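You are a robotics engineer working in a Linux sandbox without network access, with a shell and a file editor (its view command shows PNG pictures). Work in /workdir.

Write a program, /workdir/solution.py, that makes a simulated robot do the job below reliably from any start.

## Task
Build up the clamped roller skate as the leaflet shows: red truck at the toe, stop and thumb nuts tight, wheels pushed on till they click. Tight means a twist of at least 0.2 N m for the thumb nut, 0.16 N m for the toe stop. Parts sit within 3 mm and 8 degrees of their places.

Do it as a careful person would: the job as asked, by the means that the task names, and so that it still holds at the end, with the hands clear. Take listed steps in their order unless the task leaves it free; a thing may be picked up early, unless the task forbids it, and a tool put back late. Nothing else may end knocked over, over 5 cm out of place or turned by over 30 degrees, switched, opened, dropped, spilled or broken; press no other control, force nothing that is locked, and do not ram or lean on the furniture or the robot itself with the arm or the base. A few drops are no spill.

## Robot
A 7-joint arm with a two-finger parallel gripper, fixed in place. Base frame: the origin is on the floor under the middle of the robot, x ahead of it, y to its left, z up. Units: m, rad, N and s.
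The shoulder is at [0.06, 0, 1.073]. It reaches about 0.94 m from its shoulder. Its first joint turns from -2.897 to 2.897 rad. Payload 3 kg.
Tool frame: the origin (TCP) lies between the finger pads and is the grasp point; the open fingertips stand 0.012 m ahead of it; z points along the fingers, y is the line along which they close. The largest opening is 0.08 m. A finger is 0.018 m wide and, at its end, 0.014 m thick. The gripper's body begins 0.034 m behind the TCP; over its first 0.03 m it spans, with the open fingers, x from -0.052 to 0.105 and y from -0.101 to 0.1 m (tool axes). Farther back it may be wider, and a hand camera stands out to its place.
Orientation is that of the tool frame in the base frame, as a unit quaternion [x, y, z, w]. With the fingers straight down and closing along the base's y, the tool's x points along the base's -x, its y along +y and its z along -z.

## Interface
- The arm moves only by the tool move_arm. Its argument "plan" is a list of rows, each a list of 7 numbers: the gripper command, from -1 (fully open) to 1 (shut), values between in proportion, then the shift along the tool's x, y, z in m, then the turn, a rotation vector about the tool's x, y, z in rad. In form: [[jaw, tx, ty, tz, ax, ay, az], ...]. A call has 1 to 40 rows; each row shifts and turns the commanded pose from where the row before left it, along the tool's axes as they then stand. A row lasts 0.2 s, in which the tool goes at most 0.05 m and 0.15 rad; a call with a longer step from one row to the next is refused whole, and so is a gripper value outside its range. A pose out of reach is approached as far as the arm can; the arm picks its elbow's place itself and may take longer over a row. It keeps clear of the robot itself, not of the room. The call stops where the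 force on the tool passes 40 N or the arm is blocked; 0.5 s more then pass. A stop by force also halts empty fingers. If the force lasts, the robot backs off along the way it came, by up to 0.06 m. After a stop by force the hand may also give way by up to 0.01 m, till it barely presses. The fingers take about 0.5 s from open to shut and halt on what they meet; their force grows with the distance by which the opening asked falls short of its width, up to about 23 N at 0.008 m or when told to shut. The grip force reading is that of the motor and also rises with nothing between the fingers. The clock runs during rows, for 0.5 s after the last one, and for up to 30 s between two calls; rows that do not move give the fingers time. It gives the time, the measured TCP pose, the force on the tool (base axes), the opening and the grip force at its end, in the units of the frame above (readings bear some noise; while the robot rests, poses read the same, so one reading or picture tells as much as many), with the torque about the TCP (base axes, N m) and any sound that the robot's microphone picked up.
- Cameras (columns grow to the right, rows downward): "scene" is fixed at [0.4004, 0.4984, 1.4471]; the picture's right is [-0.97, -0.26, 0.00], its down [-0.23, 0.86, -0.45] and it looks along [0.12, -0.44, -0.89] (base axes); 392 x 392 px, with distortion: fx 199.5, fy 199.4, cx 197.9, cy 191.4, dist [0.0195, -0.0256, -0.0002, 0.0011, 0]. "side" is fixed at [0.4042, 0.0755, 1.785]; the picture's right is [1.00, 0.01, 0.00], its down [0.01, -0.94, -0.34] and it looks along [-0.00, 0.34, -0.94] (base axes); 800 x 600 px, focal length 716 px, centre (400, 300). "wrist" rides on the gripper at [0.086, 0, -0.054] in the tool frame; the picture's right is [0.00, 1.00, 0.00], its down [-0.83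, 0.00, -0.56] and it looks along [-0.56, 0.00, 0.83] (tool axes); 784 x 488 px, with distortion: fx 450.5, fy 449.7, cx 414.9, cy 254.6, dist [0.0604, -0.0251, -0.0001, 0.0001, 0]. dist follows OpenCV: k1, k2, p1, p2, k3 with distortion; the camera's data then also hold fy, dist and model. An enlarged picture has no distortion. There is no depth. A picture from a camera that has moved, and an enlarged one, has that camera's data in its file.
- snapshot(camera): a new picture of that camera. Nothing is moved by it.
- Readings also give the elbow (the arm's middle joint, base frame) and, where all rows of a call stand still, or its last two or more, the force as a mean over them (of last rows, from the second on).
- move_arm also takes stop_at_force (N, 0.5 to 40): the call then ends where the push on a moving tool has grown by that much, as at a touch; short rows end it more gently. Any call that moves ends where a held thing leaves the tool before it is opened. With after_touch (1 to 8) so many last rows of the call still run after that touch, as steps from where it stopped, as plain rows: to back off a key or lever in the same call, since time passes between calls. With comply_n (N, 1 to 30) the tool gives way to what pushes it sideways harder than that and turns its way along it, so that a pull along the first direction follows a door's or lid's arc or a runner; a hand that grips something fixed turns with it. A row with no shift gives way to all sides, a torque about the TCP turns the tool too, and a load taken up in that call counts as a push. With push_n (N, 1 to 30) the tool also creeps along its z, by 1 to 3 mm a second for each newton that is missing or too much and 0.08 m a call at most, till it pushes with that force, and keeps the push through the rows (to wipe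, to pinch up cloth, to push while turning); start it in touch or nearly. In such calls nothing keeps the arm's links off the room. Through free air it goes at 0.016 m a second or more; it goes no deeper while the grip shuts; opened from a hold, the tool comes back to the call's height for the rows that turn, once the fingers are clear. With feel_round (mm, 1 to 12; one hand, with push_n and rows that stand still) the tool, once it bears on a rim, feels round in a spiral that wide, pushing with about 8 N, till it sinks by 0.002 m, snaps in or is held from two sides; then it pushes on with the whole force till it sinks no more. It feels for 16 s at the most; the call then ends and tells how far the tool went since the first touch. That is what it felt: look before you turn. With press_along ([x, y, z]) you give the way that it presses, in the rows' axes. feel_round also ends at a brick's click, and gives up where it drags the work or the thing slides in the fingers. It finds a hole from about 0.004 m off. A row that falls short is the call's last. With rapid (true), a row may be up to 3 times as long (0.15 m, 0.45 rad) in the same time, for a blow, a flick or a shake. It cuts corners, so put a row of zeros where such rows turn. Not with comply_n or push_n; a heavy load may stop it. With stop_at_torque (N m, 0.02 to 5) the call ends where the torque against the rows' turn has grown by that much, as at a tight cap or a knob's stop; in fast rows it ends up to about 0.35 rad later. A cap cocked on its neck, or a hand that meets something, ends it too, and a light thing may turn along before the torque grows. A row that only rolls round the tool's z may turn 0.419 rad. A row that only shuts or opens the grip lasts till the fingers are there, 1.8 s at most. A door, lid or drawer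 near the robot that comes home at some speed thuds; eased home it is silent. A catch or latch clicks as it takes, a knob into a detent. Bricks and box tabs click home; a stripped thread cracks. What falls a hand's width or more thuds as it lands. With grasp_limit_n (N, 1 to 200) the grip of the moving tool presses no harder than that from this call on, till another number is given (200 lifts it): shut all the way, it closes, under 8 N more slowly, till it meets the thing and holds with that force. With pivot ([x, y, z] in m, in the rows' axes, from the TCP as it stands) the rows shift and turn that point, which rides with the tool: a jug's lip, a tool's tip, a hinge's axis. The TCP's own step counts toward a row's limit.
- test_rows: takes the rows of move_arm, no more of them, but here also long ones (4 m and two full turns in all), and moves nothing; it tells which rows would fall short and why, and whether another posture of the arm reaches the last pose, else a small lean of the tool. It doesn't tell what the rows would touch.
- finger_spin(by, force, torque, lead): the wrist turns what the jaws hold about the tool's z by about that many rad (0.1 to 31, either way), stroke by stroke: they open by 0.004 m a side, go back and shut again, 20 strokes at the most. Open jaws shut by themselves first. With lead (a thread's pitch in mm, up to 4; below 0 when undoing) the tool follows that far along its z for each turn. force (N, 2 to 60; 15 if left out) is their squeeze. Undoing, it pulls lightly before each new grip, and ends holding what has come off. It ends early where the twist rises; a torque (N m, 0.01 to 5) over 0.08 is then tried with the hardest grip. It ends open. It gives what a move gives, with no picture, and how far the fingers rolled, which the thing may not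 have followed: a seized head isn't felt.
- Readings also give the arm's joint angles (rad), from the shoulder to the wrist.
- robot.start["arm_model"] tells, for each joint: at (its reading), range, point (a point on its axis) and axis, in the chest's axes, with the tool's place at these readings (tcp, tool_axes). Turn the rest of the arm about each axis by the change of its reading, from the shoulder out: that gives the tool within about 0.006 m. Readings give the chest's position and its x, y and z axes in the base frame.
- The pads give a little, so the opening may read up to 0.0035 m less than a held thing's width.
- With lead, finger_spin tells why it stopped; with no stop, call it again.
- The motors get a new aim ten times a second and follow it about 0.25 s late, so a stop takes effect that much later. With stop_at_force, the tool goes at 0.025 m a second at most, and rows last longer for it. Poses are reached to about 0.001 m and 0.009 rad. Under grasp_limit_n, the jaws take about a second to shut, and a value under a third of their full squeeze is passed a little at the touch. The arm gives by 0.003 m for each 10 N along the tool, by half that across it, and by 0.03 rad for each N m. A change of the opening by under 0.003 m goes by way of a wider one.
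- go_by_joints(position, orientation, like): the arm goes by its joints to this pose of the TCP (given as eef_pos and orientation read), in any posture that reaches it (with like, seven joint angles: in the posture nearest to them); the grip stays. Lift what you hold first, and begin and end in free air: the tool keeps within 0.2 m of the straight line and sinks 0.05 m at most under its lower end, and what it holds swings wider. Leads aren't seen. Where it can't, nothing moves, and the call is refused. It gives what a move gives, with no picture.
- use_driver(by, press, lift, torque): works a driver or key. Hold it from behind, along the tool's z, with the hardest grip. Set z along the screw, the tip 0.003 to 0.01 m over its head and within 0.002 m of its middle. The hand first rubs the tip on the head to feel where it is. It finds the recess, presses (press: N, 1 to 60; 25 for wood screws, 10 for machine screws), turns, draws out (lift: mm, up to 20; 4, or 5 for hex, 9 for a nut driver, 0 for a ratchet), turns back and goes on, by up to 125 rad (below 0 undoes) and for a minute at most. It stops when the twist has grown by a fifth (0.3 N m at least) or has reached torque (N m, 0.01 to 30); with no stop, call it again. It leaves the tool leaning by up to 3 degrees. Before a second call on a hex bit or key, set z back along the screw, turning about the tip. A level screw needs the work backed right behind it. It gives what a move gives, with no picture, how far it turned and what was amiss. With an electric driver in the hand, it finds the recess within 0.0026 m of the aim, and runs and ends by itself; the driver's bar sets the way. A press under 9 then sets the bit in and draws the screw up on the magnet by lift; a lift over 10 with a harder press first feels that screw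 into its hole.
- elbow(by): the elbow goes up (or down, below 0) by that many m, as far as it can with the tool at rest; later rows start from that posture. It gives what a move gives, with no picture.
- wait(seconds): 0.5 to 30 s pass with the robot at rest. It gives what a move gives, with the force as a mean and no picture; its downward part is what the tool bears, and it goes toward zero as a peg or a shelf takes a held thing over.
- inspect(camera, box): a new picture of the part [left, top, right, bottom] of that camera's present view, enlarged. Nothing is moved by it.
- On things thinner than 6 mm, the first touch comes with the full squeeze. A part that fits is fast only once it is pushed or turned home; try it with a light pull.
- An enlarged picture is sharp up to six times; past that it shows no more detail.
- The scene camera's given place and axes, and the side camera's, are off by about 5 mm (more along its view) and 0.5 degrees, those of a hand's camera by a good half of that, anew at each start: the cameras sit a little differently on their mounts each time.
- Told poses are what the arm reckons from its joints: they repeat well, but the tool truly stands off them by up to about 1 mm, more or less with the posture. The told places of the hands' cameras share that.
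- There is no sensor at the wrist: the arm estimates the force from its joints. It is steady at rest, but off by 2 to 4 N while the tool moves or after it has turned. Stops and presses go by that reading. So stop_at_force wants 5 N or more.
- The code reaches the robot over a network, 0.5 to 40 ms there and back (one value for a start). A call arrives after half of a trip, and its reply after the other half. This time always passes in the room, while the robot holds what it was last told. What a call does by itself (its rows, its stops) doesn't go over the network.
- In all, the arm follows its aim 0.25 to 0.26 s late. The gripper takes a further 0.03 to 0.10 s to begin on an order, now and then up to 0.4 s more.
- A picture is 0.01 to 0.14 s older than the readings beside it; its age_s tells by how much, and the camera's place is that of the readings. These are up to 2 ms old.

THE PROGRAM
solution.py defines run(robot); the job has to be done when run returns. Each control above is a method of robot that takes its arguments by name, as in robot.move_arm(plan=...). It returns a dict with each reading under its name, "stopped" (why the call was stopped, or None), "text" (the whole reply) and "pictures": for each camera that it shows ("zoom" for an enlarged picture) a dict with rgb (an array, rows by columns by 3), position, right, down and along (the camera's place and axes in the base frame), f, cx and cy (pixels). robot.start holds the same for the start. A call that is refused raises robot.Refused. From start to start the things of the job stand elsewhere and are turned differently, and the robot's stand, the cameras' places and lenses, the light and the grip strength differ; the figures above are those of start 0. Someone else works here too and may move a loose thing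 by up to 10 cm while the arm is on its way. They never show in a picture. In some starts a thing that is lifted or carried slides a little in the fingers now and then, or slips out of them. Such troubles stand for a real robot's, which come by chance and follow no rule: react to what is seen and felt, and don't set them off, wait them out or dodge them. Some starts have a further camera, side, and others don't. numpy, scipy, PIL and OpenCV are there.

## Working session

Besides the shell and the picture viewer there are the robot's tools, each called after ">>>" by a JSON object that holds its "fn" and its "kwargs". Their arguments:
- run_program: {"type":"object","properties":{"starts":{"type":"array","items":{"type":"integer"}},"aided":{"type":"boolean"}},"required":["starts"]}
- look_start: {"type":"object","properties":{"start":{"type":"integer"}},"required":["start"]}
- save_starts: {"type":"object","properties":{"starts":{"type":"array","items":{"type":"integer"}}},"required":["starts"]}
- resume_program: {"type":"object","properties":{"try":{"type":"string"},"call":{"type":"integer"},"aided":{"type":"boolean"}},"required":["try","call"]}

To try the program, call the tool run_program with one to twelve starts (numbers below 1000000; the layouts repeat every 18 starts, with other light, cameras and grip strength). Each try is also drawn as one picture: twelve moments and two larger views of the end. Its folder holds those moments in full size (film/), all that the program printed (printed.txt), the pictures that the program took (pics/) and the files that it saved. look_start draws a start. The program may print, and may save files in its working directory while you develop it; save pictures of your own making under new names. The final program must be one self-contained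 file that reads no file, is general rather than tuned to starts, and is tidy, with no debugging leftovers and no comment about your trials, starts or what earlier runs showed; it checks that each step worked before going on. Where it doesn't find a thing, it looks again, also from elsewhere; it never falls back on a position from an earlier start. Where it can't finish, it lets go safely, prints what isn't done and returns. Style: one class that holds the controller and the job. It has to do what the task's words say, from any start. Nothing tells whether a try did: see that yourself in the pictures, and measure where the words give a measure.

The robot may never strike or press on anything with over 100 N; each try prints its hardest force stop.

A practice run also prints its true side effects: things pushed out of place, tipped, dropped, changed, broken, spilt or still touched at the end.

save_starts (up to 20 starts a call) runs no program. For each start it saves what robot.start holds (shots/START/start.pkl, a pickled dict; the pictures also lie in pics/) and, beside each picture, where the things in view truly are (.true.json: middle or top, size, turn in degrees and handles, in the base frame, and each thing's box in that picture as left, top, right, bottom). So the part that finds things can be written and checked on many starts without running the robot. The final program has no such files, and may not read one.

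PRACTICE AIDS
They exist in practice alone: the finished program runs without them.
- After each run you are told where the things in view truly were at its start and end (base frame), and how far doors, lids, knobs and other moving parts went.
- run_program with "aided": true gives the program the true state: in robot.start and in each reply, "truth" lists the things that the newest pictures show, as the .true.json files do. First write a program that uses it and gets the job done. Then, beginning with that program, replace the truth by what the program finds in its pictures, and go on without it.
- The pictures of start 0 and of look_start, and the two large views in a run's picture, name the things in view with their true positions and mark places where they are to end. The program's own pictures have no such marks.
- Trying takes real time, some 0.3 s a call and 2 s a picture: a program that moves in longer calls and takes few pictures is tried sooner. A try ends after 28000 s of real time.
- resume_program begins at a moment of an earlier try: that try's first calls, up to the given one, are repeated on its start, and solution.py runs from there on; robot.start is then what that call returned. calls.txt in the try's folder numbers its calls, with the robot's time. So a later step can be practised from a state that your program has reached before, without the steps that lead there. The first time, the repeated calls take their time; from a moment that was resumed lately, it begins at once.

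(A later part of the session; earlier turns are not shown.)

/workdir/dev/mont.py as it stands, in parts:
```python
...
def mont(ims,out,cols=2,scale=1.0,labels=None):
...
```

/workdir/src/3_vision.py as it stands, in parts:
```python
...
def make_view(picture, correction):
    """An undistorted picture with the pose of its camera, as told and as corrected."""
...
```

```bash
cd /workdir; cat dev/gather.py dev/h.py dev/mont.py
```

```text
import pickle
class Job:
    def __init__(self, robot):
        self.robot=robot; m=robot.start['arm_model']; st=robot.start
        self.arm=Record(chest=frame(st['chest position'],st['chest axes'][2],st['chest axes'][0]),axes=np.array(m['axis']),points=np.array(m['point']),at=np.array(m['at']),limits=np.array(m['range']),tool=frame(m['tcp'],m['tool_axes'][2],m['tool_axes'][0]))
        self.note(st); self.aim=self.tool; self.log=[]; self.mounts=[]; self.correction=np.eye(4)
    def note(self,r):
        self.last=r; self.tool=pose(r['eef_pos'],Rotation.from_quat(r['orientation']).as_rotvec())
    def hop(self,T):
        q=posture_for(self.arm,T)
        if q is None: print('unreachable'); return False
        self.note(self.robot.go_by_joints(position=T[:3,3].tolist(),orientation=Rotation.from_matrix(T[:3,:3]).as_quat().tolist(),like=q.tolist())); self.aim=T
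        return True
    def look(self,tag,box=None):
        r=self.robot.snapshot(camera='wrist') if box is None else self.robot.inspect(camera='wrist',box=box)
        p=r['pictures']['wrist' if box is None else 'zoom']; v=make_view(p,self.correction)
        self.mounts.append(inv(self.tool)@v.told); self.log.append((tag,self.tool,None,p,r.get('truth'))); return v
    def run(self):
        for yaw in (0.45,-0.4,1.3):
            self.hop(hand_down(heading(yaw)*.42+Z*1.15,yaw)); v=self.look('sweep')
            hits=search_flat([v],np.vstack([loop(prism(PLATE,0)),loop(prism(SOLE,0))]),pose(heading(yaw)*.62+Z*.868),.33,np.arange(0,360,3)*DEG,3*MM)
            print([round(h[0],3) for h in hits[:4]])
            S,c,sup=calibrate([v],hits[0][1]@pose([0,0,.002]),self.mounts[0],np.array([6,4,3,2,1.5])*MM); print(sup)
            if sup>.35: break
        yaw=np.arctan2(S[1,0],S[0,0]); V=[v]
        for x,y,z,a in ((-.15,0,.2,0),(-.16,-.15,.18,0),(0.0,-.15,.15,90),(0.04,.09,.2,90),(-.16,.15,.18,0),(0.0,.15,.15,-90),(0.04,-.09,.2,-90)):
            for k in (1,.8,.6,.4):
                if self.hop(hand_down(apply(S,[x,y,z]),yaw+a*DEG*k)): break
            V.append(self.look('survey'))
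        M=np.array(self.mounts); M=pose(M[:,:3,3].mean(0),Rotation.from_matrix(M[:,:3,:3]).mean().as_rotvec())
        S,c,sup=calibrate(V,S,M,np.array([6,4,3,2,1.5,1,1,.7])*MM); print('skate',S[:3,3].round(4),np.degrees(np.arctan2(S[1,0],S[0,0])).round(2),(c[:3,3]*1000).round(2),(rotvec_of(c)*1000).round(1),round(sup,2))
        pickle.dump(self.log,open('log.pkl','wb')); pickle.dump((S,c,M),open('cal.pkl','wb'))
def run(robot): Job(robot).run()
import os; os.environ['OMP_NUM_THREADS']='1'; os.environ['OPENBLAS_NUM_THREADS']='1'
import sys,pickle,glob,time; sys.path.insert(0,'/workdir/dev')
from mont import mont
for f in sorted(glob.glob('/workdir/src/[1-9]*.py')): exec(compile(open(f).read(),f,'exec'))
cv2.setNumThreads(1); np.set_printoptions(suppress=True,linewidth=200,precision=3)
def draw(v,shape,T,step=0.001,col=(0,255,0),img=None,r=10):
    img=v.rgb.copy() if img is None else img
    P,_=contour(shape,apply(inv(T),v.T[:3,3]),step)
    for u in project(v,apply(T,P)):
        if abs(u).max()<5000: cv2.circle(img,(int(u[0]*16),int(u[1]*16)),r,col,-1,cv2.LINE_AA,4)
    return img
import sys,pickle,numpy as np
from PIL import Image, ImageDraw
def mont(ims,out,cols=2,scale=1.0,labels=None):
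    ims=[Image.fromarray(i) if isinstance(i,np.ndarray) else (Image.open(i) if isinstance(i,str) else i) for i in ims]
    if scale!=1: ims=[i.resize((int(i.width*scale),int(i.height*scale)),Image.LANCZOS) for i in ims]
    w=max(i.width for i in ims);h=max(i.height for i in ims)
    W=Image.new('RGB',(w*cols,h*((len(ims)+cols-1)//cols)))
    for j,i in enumerate(ims):
        W.paste(i,((j%cols)*w,(j//cols)*h))
        if labels: ImageDraw.Draw(W).text(((j%cols)*w+3,(j//cols)*h+3),str(labels[j]),fill=(0,255,0))
    W.save(out)
if __name__=='__main__':
    L=pickle.load(open(sys.argv[1]+'/log.pkl','rb'))
    idx=[int(x) for x in sys.argv[2].split(',')]
    mont([L[i][3]['rgb'] for i in idx],'/workdir/pics/a.png',int(sys.argv[3]) if len(sys.argv)>3 else 2,float(sys.argv[4]) if len(sys.argv)>4 else 1,idx)
```

```bash
cd /workdir; cat dev/lib1.py; cat dev/m2.py | head -80; ls shots/0 shots/0/pics; cat shots/0/pics/*wrist*.true.json | head -c 3000
```

```text
import pickle,time
def down(yaw,pitch=0.0,roll=0.0):
    c,s=np.cos(yaw),np.sin(yaw)
    return np.array([[-c,-s,0],[-s,c,0],[0,0,-1.]])@turn([0,pitch,0])@turn([roll,0,0])
class Arm:
    def __init__(s,robot):
        s.r=robot; s.jaw=-1; s.log=[]; s.take(robot.start)
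        m=robot.start.get('arm_model') or pickle.load(open('/workdir/shots/0/start.pkl','rb'))['arm_model']; s.m={k:np.array(v) for k,v in m.items()}
        s.base=np.array([0,0,1.073])
    def take(s,r):
        s.last=r; s.T=pose(r['eef_pos'],Rotation.from_quat(r['orientation']).as_matrix()); return r
    def fk(s,q):
        m=s.m; T=np.eye(4); A=[];P=[]
        for i in range(7):
            A.append(T[:3,:3]@m['axis'][i]); P.append(apply(T,m['point'][i]))
            R=turn(m['axis'][i]*(q[i]-m['at'][i])); T=T@pose(m['point'][i]-R@m['point'][i],R)
        T=T@pose(m['tcp'],m['tool_axes'].T); J=np.r_[np.cross(A,T[:3,3]-np.array(P)).T,np.array(A).T]; T[:3,3]+=s.base
        return T,J
    def ik(s,T):
        a=np.arctan2(T[1,3],T[0,3]-.06); yaw=np.arctan2(-T[1,0],-T[0,0]); q7=(a-yaw+3.65+.28)%(2*np.pi)-3.65-.28
        q=np.array([a,.3,0,1.9,0,1,q7]); W=np.array([1,1,.05,1,1,1,1])
        for i in range(60):
            F,J=s.fk(q); e=np.r_[T[:3,3]-F[:3,3],rotvec(T[:3,:3]@F[:3,:3].T)]
            q=np.clip(q+np.clip(W*(J.T@np.linalg.solve((J*W)@J.T+1e-4*np.eye(6),e)),-.3,.3),*s.m['range'].T)
        return q,np.abs(e).max()
    def hop(s,T):
        q,e=s.ik(T); t=s.last['time_s']
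        r=s.take(s.r.go_by_joints(position=T[:3,3].tolist(),orientation=Rotation.from_matrix(T[:3,:3]).as_quat().tolist(),like=q.tolist()))
        print('hop',round(e,4),np.round(np.array(r['joint angles'])-q,2),s.err(T),round(r['time_s']-t,1),r['stopped']); return r
    def err(s,T): return np.r_[(s.T[:3,3]-T[:3,3])*1000,rotvec(inv(T)@s.T)*1000].round(1)
    def go(s,T,step=.04,tag=None,**k):
        rv=rotvec(inv(s.T)@T); d=T[:3,3]-s.T[:3,3]
        n=int(max(1,np.ceil(np.linalg.norm(d)/step),np.ceil(np.linalg.norm(rv)/.12)))
        rows=[[float(x) for x in [s.jaw,*((s.T[:3,:3]@turn(rv*i/n)).T@d/n),*(rv/n)]] for i in range(n)]
        r=s.take(s.r.move_arm(plan=rows,**k))
        if tag: print(tag,s.err(T),r['contact_force'],r['finger_gap'],r['stopped'],s.extra(r))
        return r
    def extra(s,r): return [l for l in r['text'].split('\n') if l.split(':')[0] not in ('time_s','eef_pos','orientation','contact_force','moment','finger_gap','grip_force','joint angles','elbow','chest position','chest axes',"joints allow a turn about the tool's z of")]
    def grip(s,w,**k):
        s.jaw=1-w/0.04; r=s.take(s.r.move_arm(plan=[[s.jaw,0,0,0,0,0,0]],**k)); print('grip',w,r['finger_gap'],r['grip_force'],r['contact_force'],s.extra(r))
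    def snap(s,tag='',cam='wrist'):
        r=s.r.snapshot(camera=cam); pic=r['pictures'][cam]; s.log.append((tag,s.T,None,pic,r.get('truth'))); s.save(); return pic
    def zoom(s,box,tag='',cam='wrist'):
        r=s.r.inspect(camera=cam,box=[int(b) for b in box]); pic=r['pictures']['zoom']; s.log.append((tag,s.T,None,pic,r.get('truth'))); s.save(); return pic
    def save(s): pickle.dump(s.log,open('log.pkl','wb'))
    def up(s,z=1.0): T=s.T.copy(); T[2,3]=z; s.go(T)
    def over(s,T,z=1.0): T=T.copy(); T[2,3]=z; s.hop(T)
import sys,pickle; sys.path.insert(0,'/workdir/dev')
from core import *
from scipy.spatial import cKDTree
from mont import mont
L=pickle.load(open('runs/007_start0/log.pkl','rb')); L4=pickle.load(open('runs/004_start0/log.pkl','rb'))
mount,Ts=pickle.load(open('dev/m1.pkl','rb'))
def mk(l):
    v=View(l[3]); v.T=v.told@nudge(mount); v.img=cv2.GaussianBlur(v.rgb.astype(np.float32),(0,0),1.0); return v
def measure(make,par,T,V,reaches,cal=False,groups=None,fixpose=np.ones(6)*1e-6,step=.0007):
    names=list(par); q=np.array([par[k] for k in names],float); q0=q.copy()
    n=len(V); groups=groups or list(range(n)); ng=max(groups)+1
    x=np.zeros(12+6*ng); x[6:12]=mount
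    prior=np.r_[fixpose,np.ones(6)*(1e-6 if cal else 1e6),np.tile([1/.4**2]*3+[1/.7**2]*3,ng)*.3]
    x0=x.copy()
    def place(x):
        for v,g in zip(V,groups): v.T=v.told@nudge(x[6:12])@nudge(x[12+6*g:18+6*g])
        return T@nudge(x[:6])
    for reach in reaches:
        S=make(**dict(zip(names,q))); Tn=place(x); obs=[]
        for v in V:
            P,t=S.contour(Tn,v.T[:3,3],step); W=apply(Tn,P); uv=v.project(W); d=unit(v.project(apply(Tn,P+t*1e-4))-uv); nn=d[:,::-1]*[1,-1]
            sc=v.K[0,0]/np.linalg.norm(W.mean(0)-v.T[:3,3])*MM
            o,g=find_edges(v.img,uv,nn,max(2.5,reach*sc)); ok=(uv>8).all(1)&(uv<[776,480]).all(1)&(g>5)
            obs.append((P[ok],t[ok],nn[ok],(uv+nn*o[:,None])[ok],sc,np.minimum(g[ok]/25,1)))
        def f(x):
            Tn=place(x); return np.concatenate([((v.project(apply(Tn,P))-u)*nn).sum(1)/sc for v,(P,t,nn,u,sc,g) in zip(V,obs)])
        r=f(x); J=[(f(x+1e-6*e)-r)/1e-3 for e in np.eye(len(x))]
        Tn=place(x)
        for k in range(len(q)):
            S2=make(**dict(zip(names,q+0.1*np.eye(len(q))[k]))); col=[]
            for v,(P,t,nn,u,sc,g) in zip(V,obs):
                P2,t2=S2.contour(Tn,v.T[:3,3],0.0003); u1=v.project(apply(Tn,P)); u2=v.project(apply(Tn,P2))
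                d2=unit(v.project(apply(Tn,P2+t2*1e-4))-u2); 
                dd,i=cKDTree(P2).query(P) if len(P) else (np.zeros(0),np.zeros(0,int)); n2=d2[i][:,::-1]*[1,-1]; dot=(n2*nn).sum(1)
                c=((u2[i]-u1)*n2).sum(1)*np.sign(dot)/sc/0.1; col.append(np.where((abs(c)<1.6)&(abs(dot)>.9),c,0))
            J.append(np.concatenate(col))
        J=np.array(J).T; w=np.concatenate([o[5] for o in obs])/(1+(r/(reach*.35))**2)**2
        pr=np.r_[prior,np.ones(len(q))*.3]
        d=-np.linalg.solve(J.T@(J*w[:,None])+np.diag(pr)+np.diag(np.r_[np.zeros(len(x)),np.ones(len(q))*1.]),J.T@(w*r)+pr*np.r_[(x-x0)*1000,q-q0])
        x+=d[:len(x)]*MM; q+=d[len(x):]
    print('res',np.median(abs(r)).round(3),{k:float(round(a,2)) for k,a in zip(names,q)})
    Tn=place(x); print('pose',Tn[:3,3].round(4),np.degrees(rotvec(Tn)).round(2),'mount',(x[6:12]*1000).round(2),'view sd',(x[12:].reshape(-1,6).std(0)*1000).round(2))
    return make(**dict(zip(names,q))),Tn,x
def skate(kp,cx,bx,zs,zc,zb,zt,rs0,rs1,rc,rci,rb,rbi,rp,w0,w1,xh):
    P=[];M=[]
    for s in(-1,1):
        P+=[lathe([(rs0,0),(rs1,zs)],(s*kp,0)),lathe([(rp,zs),(rp,zt-1.2),(rp-1,zt)],(s*kp,0)),lathe([(rc,0),(rc,zc)],(s*cx,0))]
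        M+=[(circle(rci,zc,(s*cx,0)),Z)]
    P+=[lathe([(rb+.5,0),(rb,zb)],(bx,0))]; M+=[(circle(rbi,zb,(bx,0)),Z)]
    o=[(xh,12),(xh+2,18),(xh+6,22),(xh+12,w0),(90,w1),(128,14),(134,9),(137,0)]
    P+=[np.array([(x,s*y,z) for x,y in o for s in(-1,1) for z in(0,-5)])*MM]
    return Shape(P,M)
if __name__=='__main__':
    ids=[i for i in range(27) if i%3]; V=[mk(L[i]) for i in ids]
    S,T,x=measure(skate,dict(kp=47,cx=87,bx=122,zs=10,zc=16,zb=19,zt=60.5,rs0=15.5,rs1=13.5,rc=9.5,rci=6,rb=13,rbi=5.5,rp=4,w0=24,w1=27.5,xh=-107),Ts@pose([0,0,.870]),V,[2.5,2,1.5,1,.8,.6,.6],True,[i//3 for i in ids],np.array([1e-6]*3+[1e6,1e6,1e-6]),.001)
    pickle.dump((x[6:12],T),open('dev/m2.pkl','wb'))
    mont([draw(V[i],S,T) for i in (0,1,8,9)],'pics/a.png')
shots/0:
pics
start.pkl

shots/0/pics:
000_scene.json
000_scene.png
000_scene.true.json
000_side.json
000_side.png
000_side.true.json
000_wrist.json
000_wrist.png
000_wrist.true.json
{"time_s": 0.0, "things": [{"name": "cushion washer", "centre": [0.4, 0.502, 0.76], "size": [0.026, 0.024, 0.004], "yaw": -45.0, "tilt": 0, "foot_top_z": [0.758, 0.762]}, {"name": "blue barrel cushion", "centre": [0.369, 0.269, 0.746], "size": [0.024, 0.023, 0.012], "yaw": 153.0, "tilt": 0, "foot_top_z": [0.74, 0.752]}, {"name": "silver skate truck", "centre": [0.485, 0.531, 0.757], "size": [0.08, 0.058, 0.046], "yaw": 54.0, "tilt": 30, "foot_top_z": [0.723, 0.791]}, {"name": "yellow cone cushion", "centre": [0.439, 0.668, 0.752], "size": [0.024, 0.023, 0.012], "yaw": -169.0, "tilt": 38, "foot_top_z": [0.738, 0.767]}, {"name": "cushion washer", "centre": [0.361, 0.541, 0.76], "size": [0.026, 0.024, 0.004], "yaw": -45.0, "tilt": 0, "foot_top_z": [0.758, 0.762]}, {"name": "cushion washer", "centre": [0.638, 0.304, 0.76], "size": [0.026, 0.024, 0.004], "yaw":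 -60.0, "tilt": 0, "foot_top_z": [0.758, 0.762], "box": [641, 266, 669, 289]}, {"name": "blue barrel cushion", "centre": [0.698, 0.381, 0.752], "size": [0.024, 0.023, 0.012], "yaw": -86.0, "tilt": 35, "foot_top_z": [0.738, 0.765], "box": [694, 305, 718, 329]}, {"name": "red skate truck", "centre": [0.731, 0.295, 0.771], "size": [0.08, 0.058, 0.046], "yaw": -60.0, "tilt": 0, "foot_top_z": [0.748, 0.794], "box": [597, 330, 676, 385]}, {"name": "yellow cone cushion", "centre": [0.394, 0.217, 0.746], "size": [0.024, 0.023, 0.012], "yaw": -32.0, "tilt": 0, "foot_top_z": [0.74, 0.752], "box": [609, -4, 646, 25]}, {"name": "cushion washer", "centre": [0.666, 0.257, 0.76], "size": [0.026, 0.024, 0.004], "yaw": -60.0, "tilt": 0, "foot_top_z": [0.758, 0.762], "box": [589, 288, 615, 309]}, {"name": "thumb nut", "centre": [0.182, 0.555, 0.748], "size": [0.027, 0.026, 0.016], "yaw": -36.0, "tilt": 0, "foot_top_z": [0.74, 0.756]}, {"name": "skate wheel", "centre": [0.23, 0.466, 0.776], "size": [0.056, 0.055, 0.03], "yaw": 45.0, "tilt": 90, "foot_top_z": [0.747, 0.805]}, {"name": "skate wheel", "centre": [0.286, 0.409, 0.776], "size": [0.056, 0.055, 0.03], "yaw": 45.0, "tilt": 90, "foot_top_z": [0.747, 0.805]}, {"name": "thumb nut", "centre": [0.621, 0.114, 0.753], "size": [0.027, 0.026, 0.016], "yaw": 31.0, "tilt": 90, "foot_top_z": [0.736, 0.77], "box": [457, 246, 481, 274]}, {"name": "skate wheel", "centre": [0.519, 0.218, 0.776], "size": [0.056, 0.055, 0.03], "yaw": 30.0, "tilt": 90, "foot_top_z": [0.747, 0.805], "box": [571, 141, 634, 215]}, {"name": "skate wheel", "centre": [0.56, 0.149, 0.776], "size": [0.056, 0.055, 0.03], "yaw": 30.0, "tilt": 90, "foot_top_z": [0.747, 0.805], "box": [487, 186, 542, 253]}]}
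```

View /workdir/start0/pics/000_side.png

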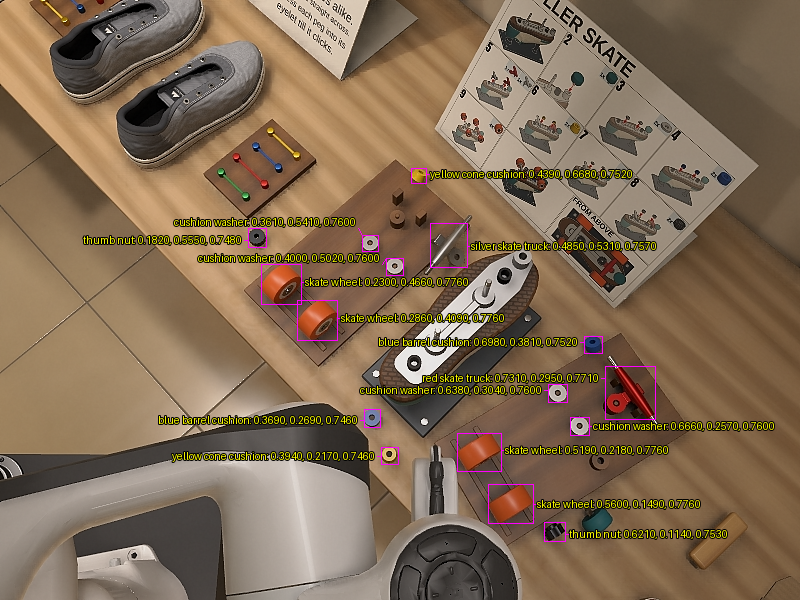

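```bash
cd /workdir; python3 dev/mont.py runs/009_start0 0,1,2,3,4,5,6,7 2 1.0; ls runs/009_start0
```

```text
cal.pkl
calls.txt
film
film.png
log.pkl
pics
printed.txt
solution.py
```

View /workdir/pics/a.png

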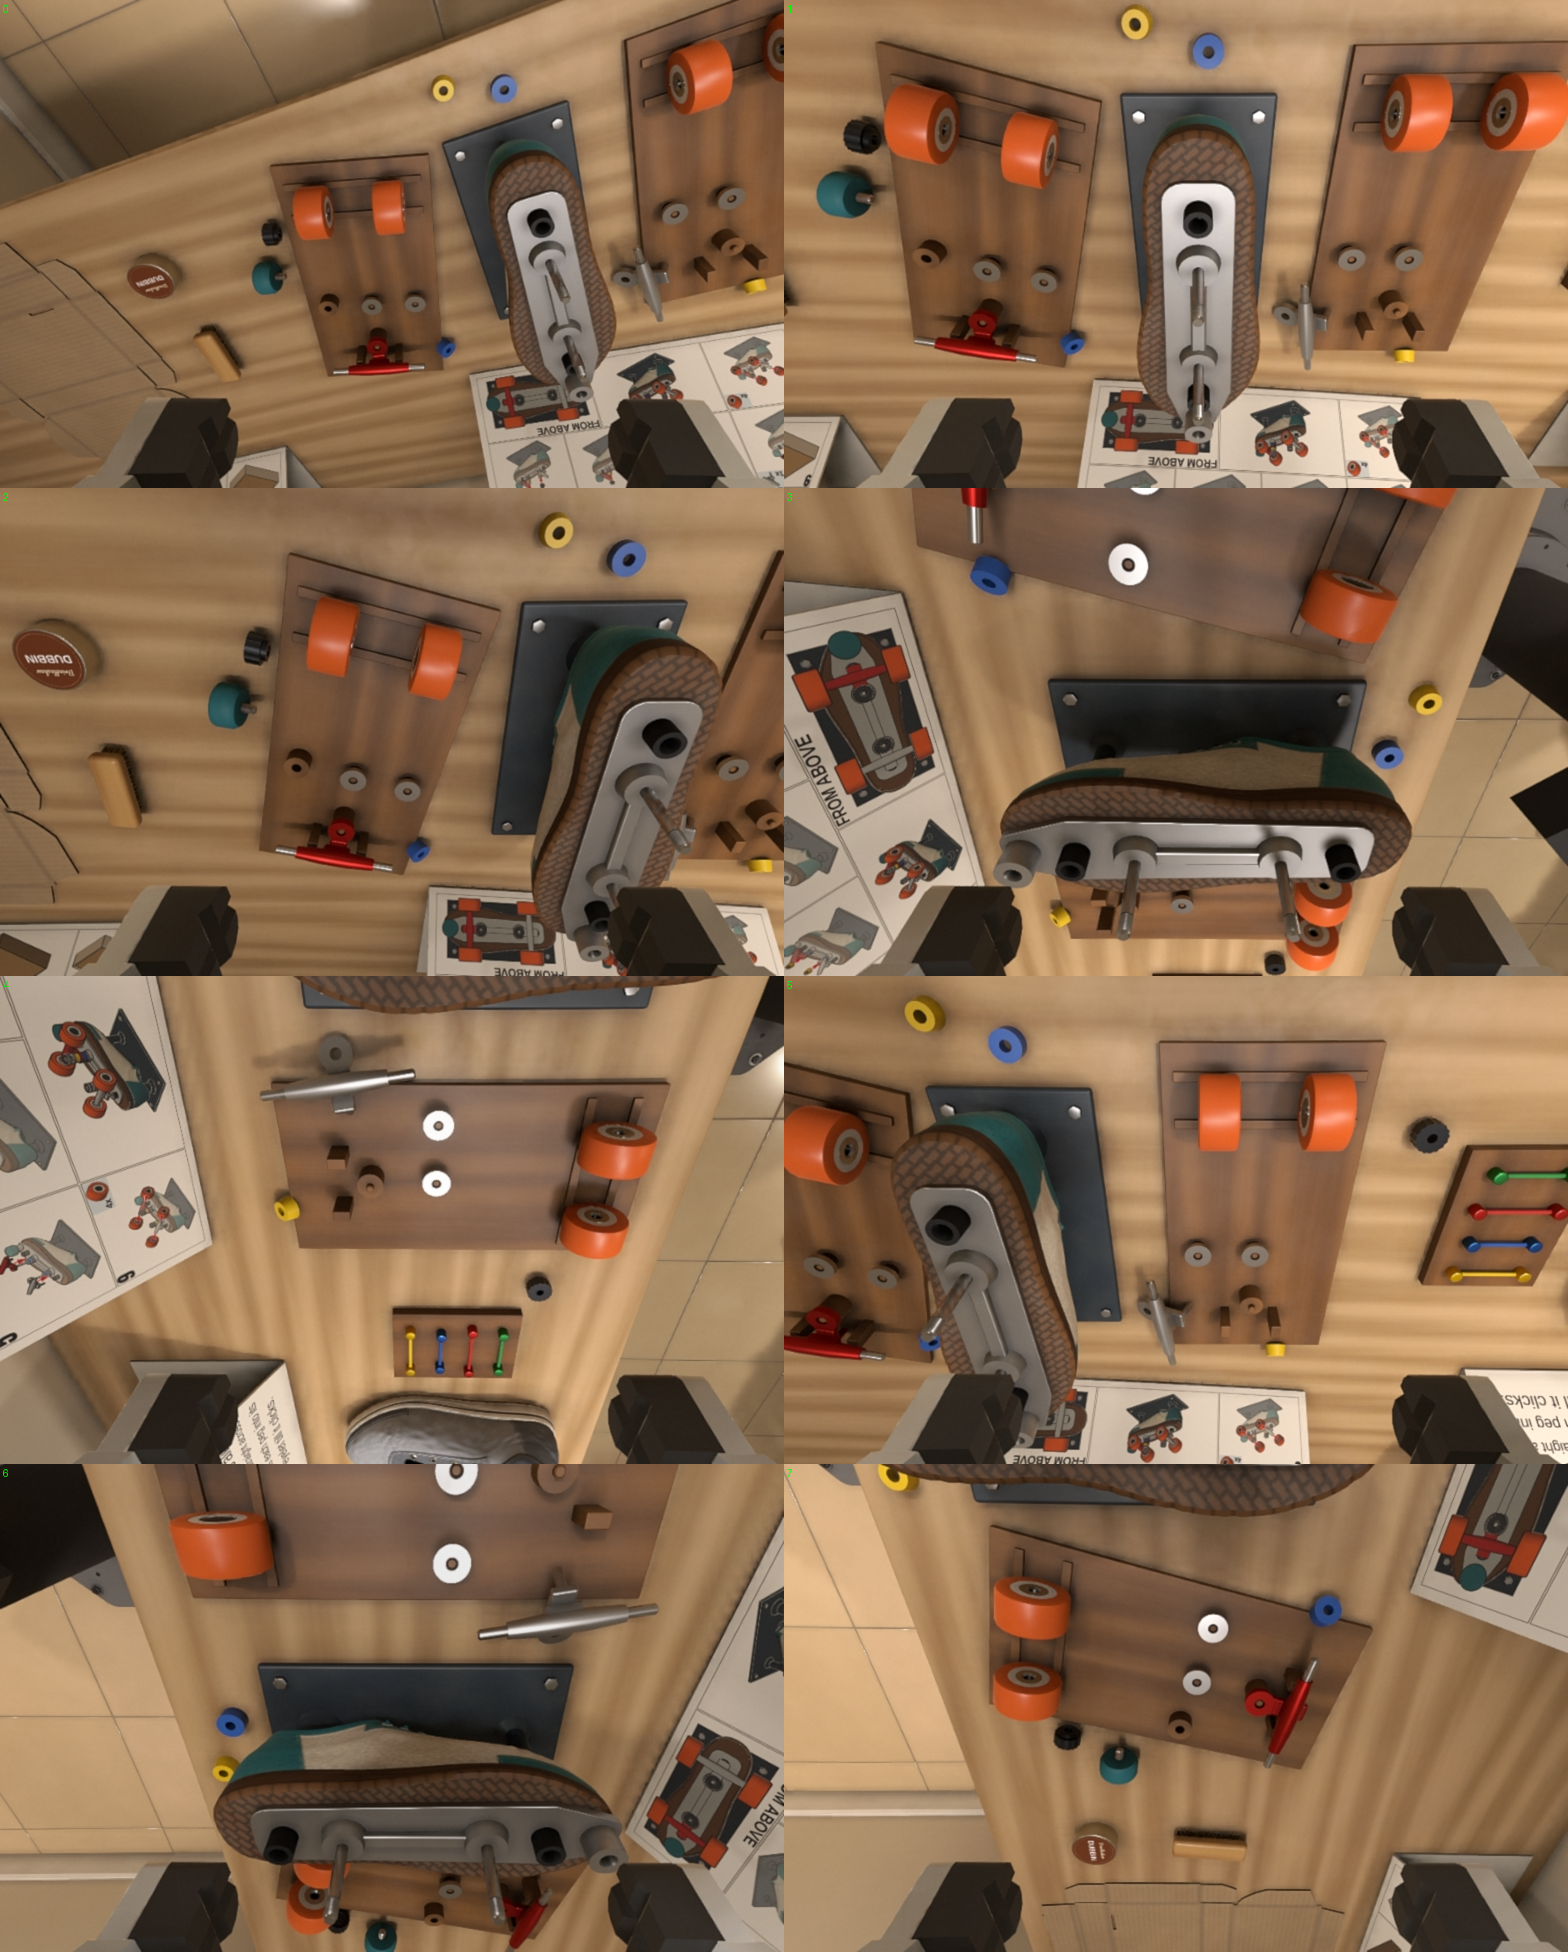

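```bash
cd /workdir; cat > dev/t2.py <<'EOF'
from h import *
ims=[]
for s in (0,1,2):
    L=pickle.load(open(f'runs/009_start{s}/log.pkl','rb'))
    V=[make_view(l[3],np.eye(4)) for l in L]
    print(s,len(V),V[0].middle,V[0].focal)
    im=V[2].rgb
    g=(255*(im/255.)**.6).astype(np.uint8)
    ims.append(cv2.resize(np.hstack([g[380:,60:260],g[380:,580:780]]),None,fx=3.5,fy=3.5,interpolation=cv2.INTER_CUBIC))
mont(ims,'pics/a.png',1)
EOF
cd /workdir; PYTHONPATH=dev python3 dev/t2.py
```

```text
Traceback (most recent call last):
  File "/workdir/dev/t2.py", line 1, in <module>
    from h import *
  File "/workdir/dev/h.py", line 4, in <module>
    for f in sorted(glob.glob('/workdir/src/[1-9]*.py')): exec(compile(open(f).read(),f,'exec'))
                                                          ~~~~^^^^^^^^^^^^^^^^^^^^^^^^^^^^^^^^^^
  File "/workdir/src/1_geometry.py", line 10, in <module>
    import cv2
ModuleNotFoundError: No module named 'cv2'
```

View /workdir/pics/a.png

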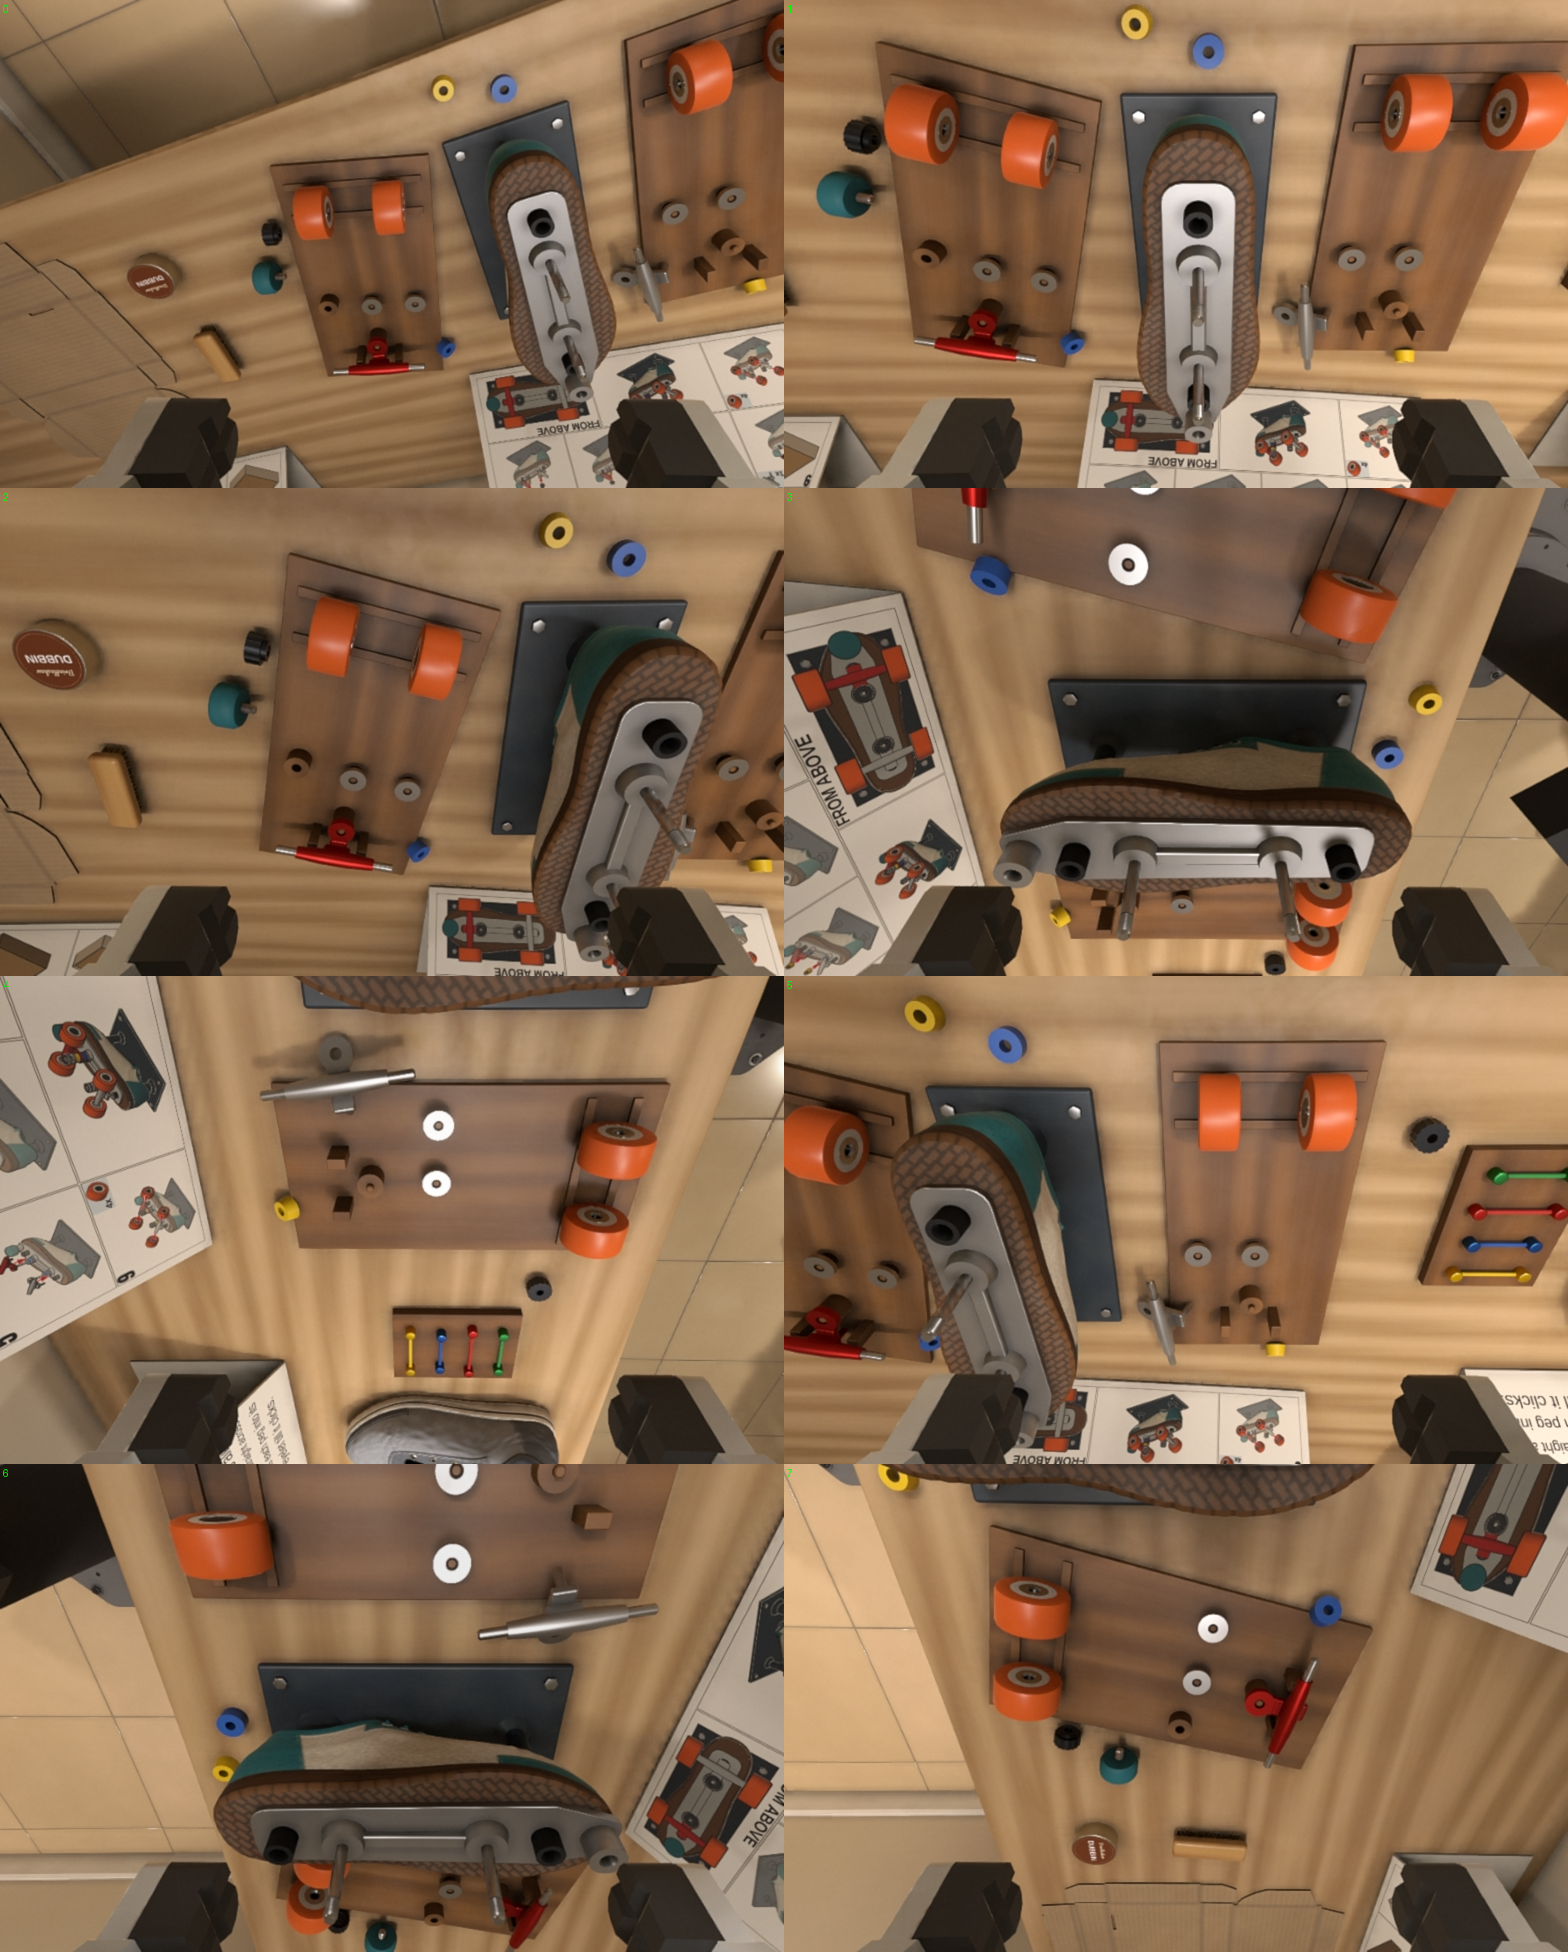

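```bash
cd /workdir; python3 dev/t2.py
```

```text
0 8 [414.4 254.1] [450.5 449.7]
1 8 [414.4 254.1] [450.5 449.7]
2 10 [414.4 254.1] [450.5 449.7]
```

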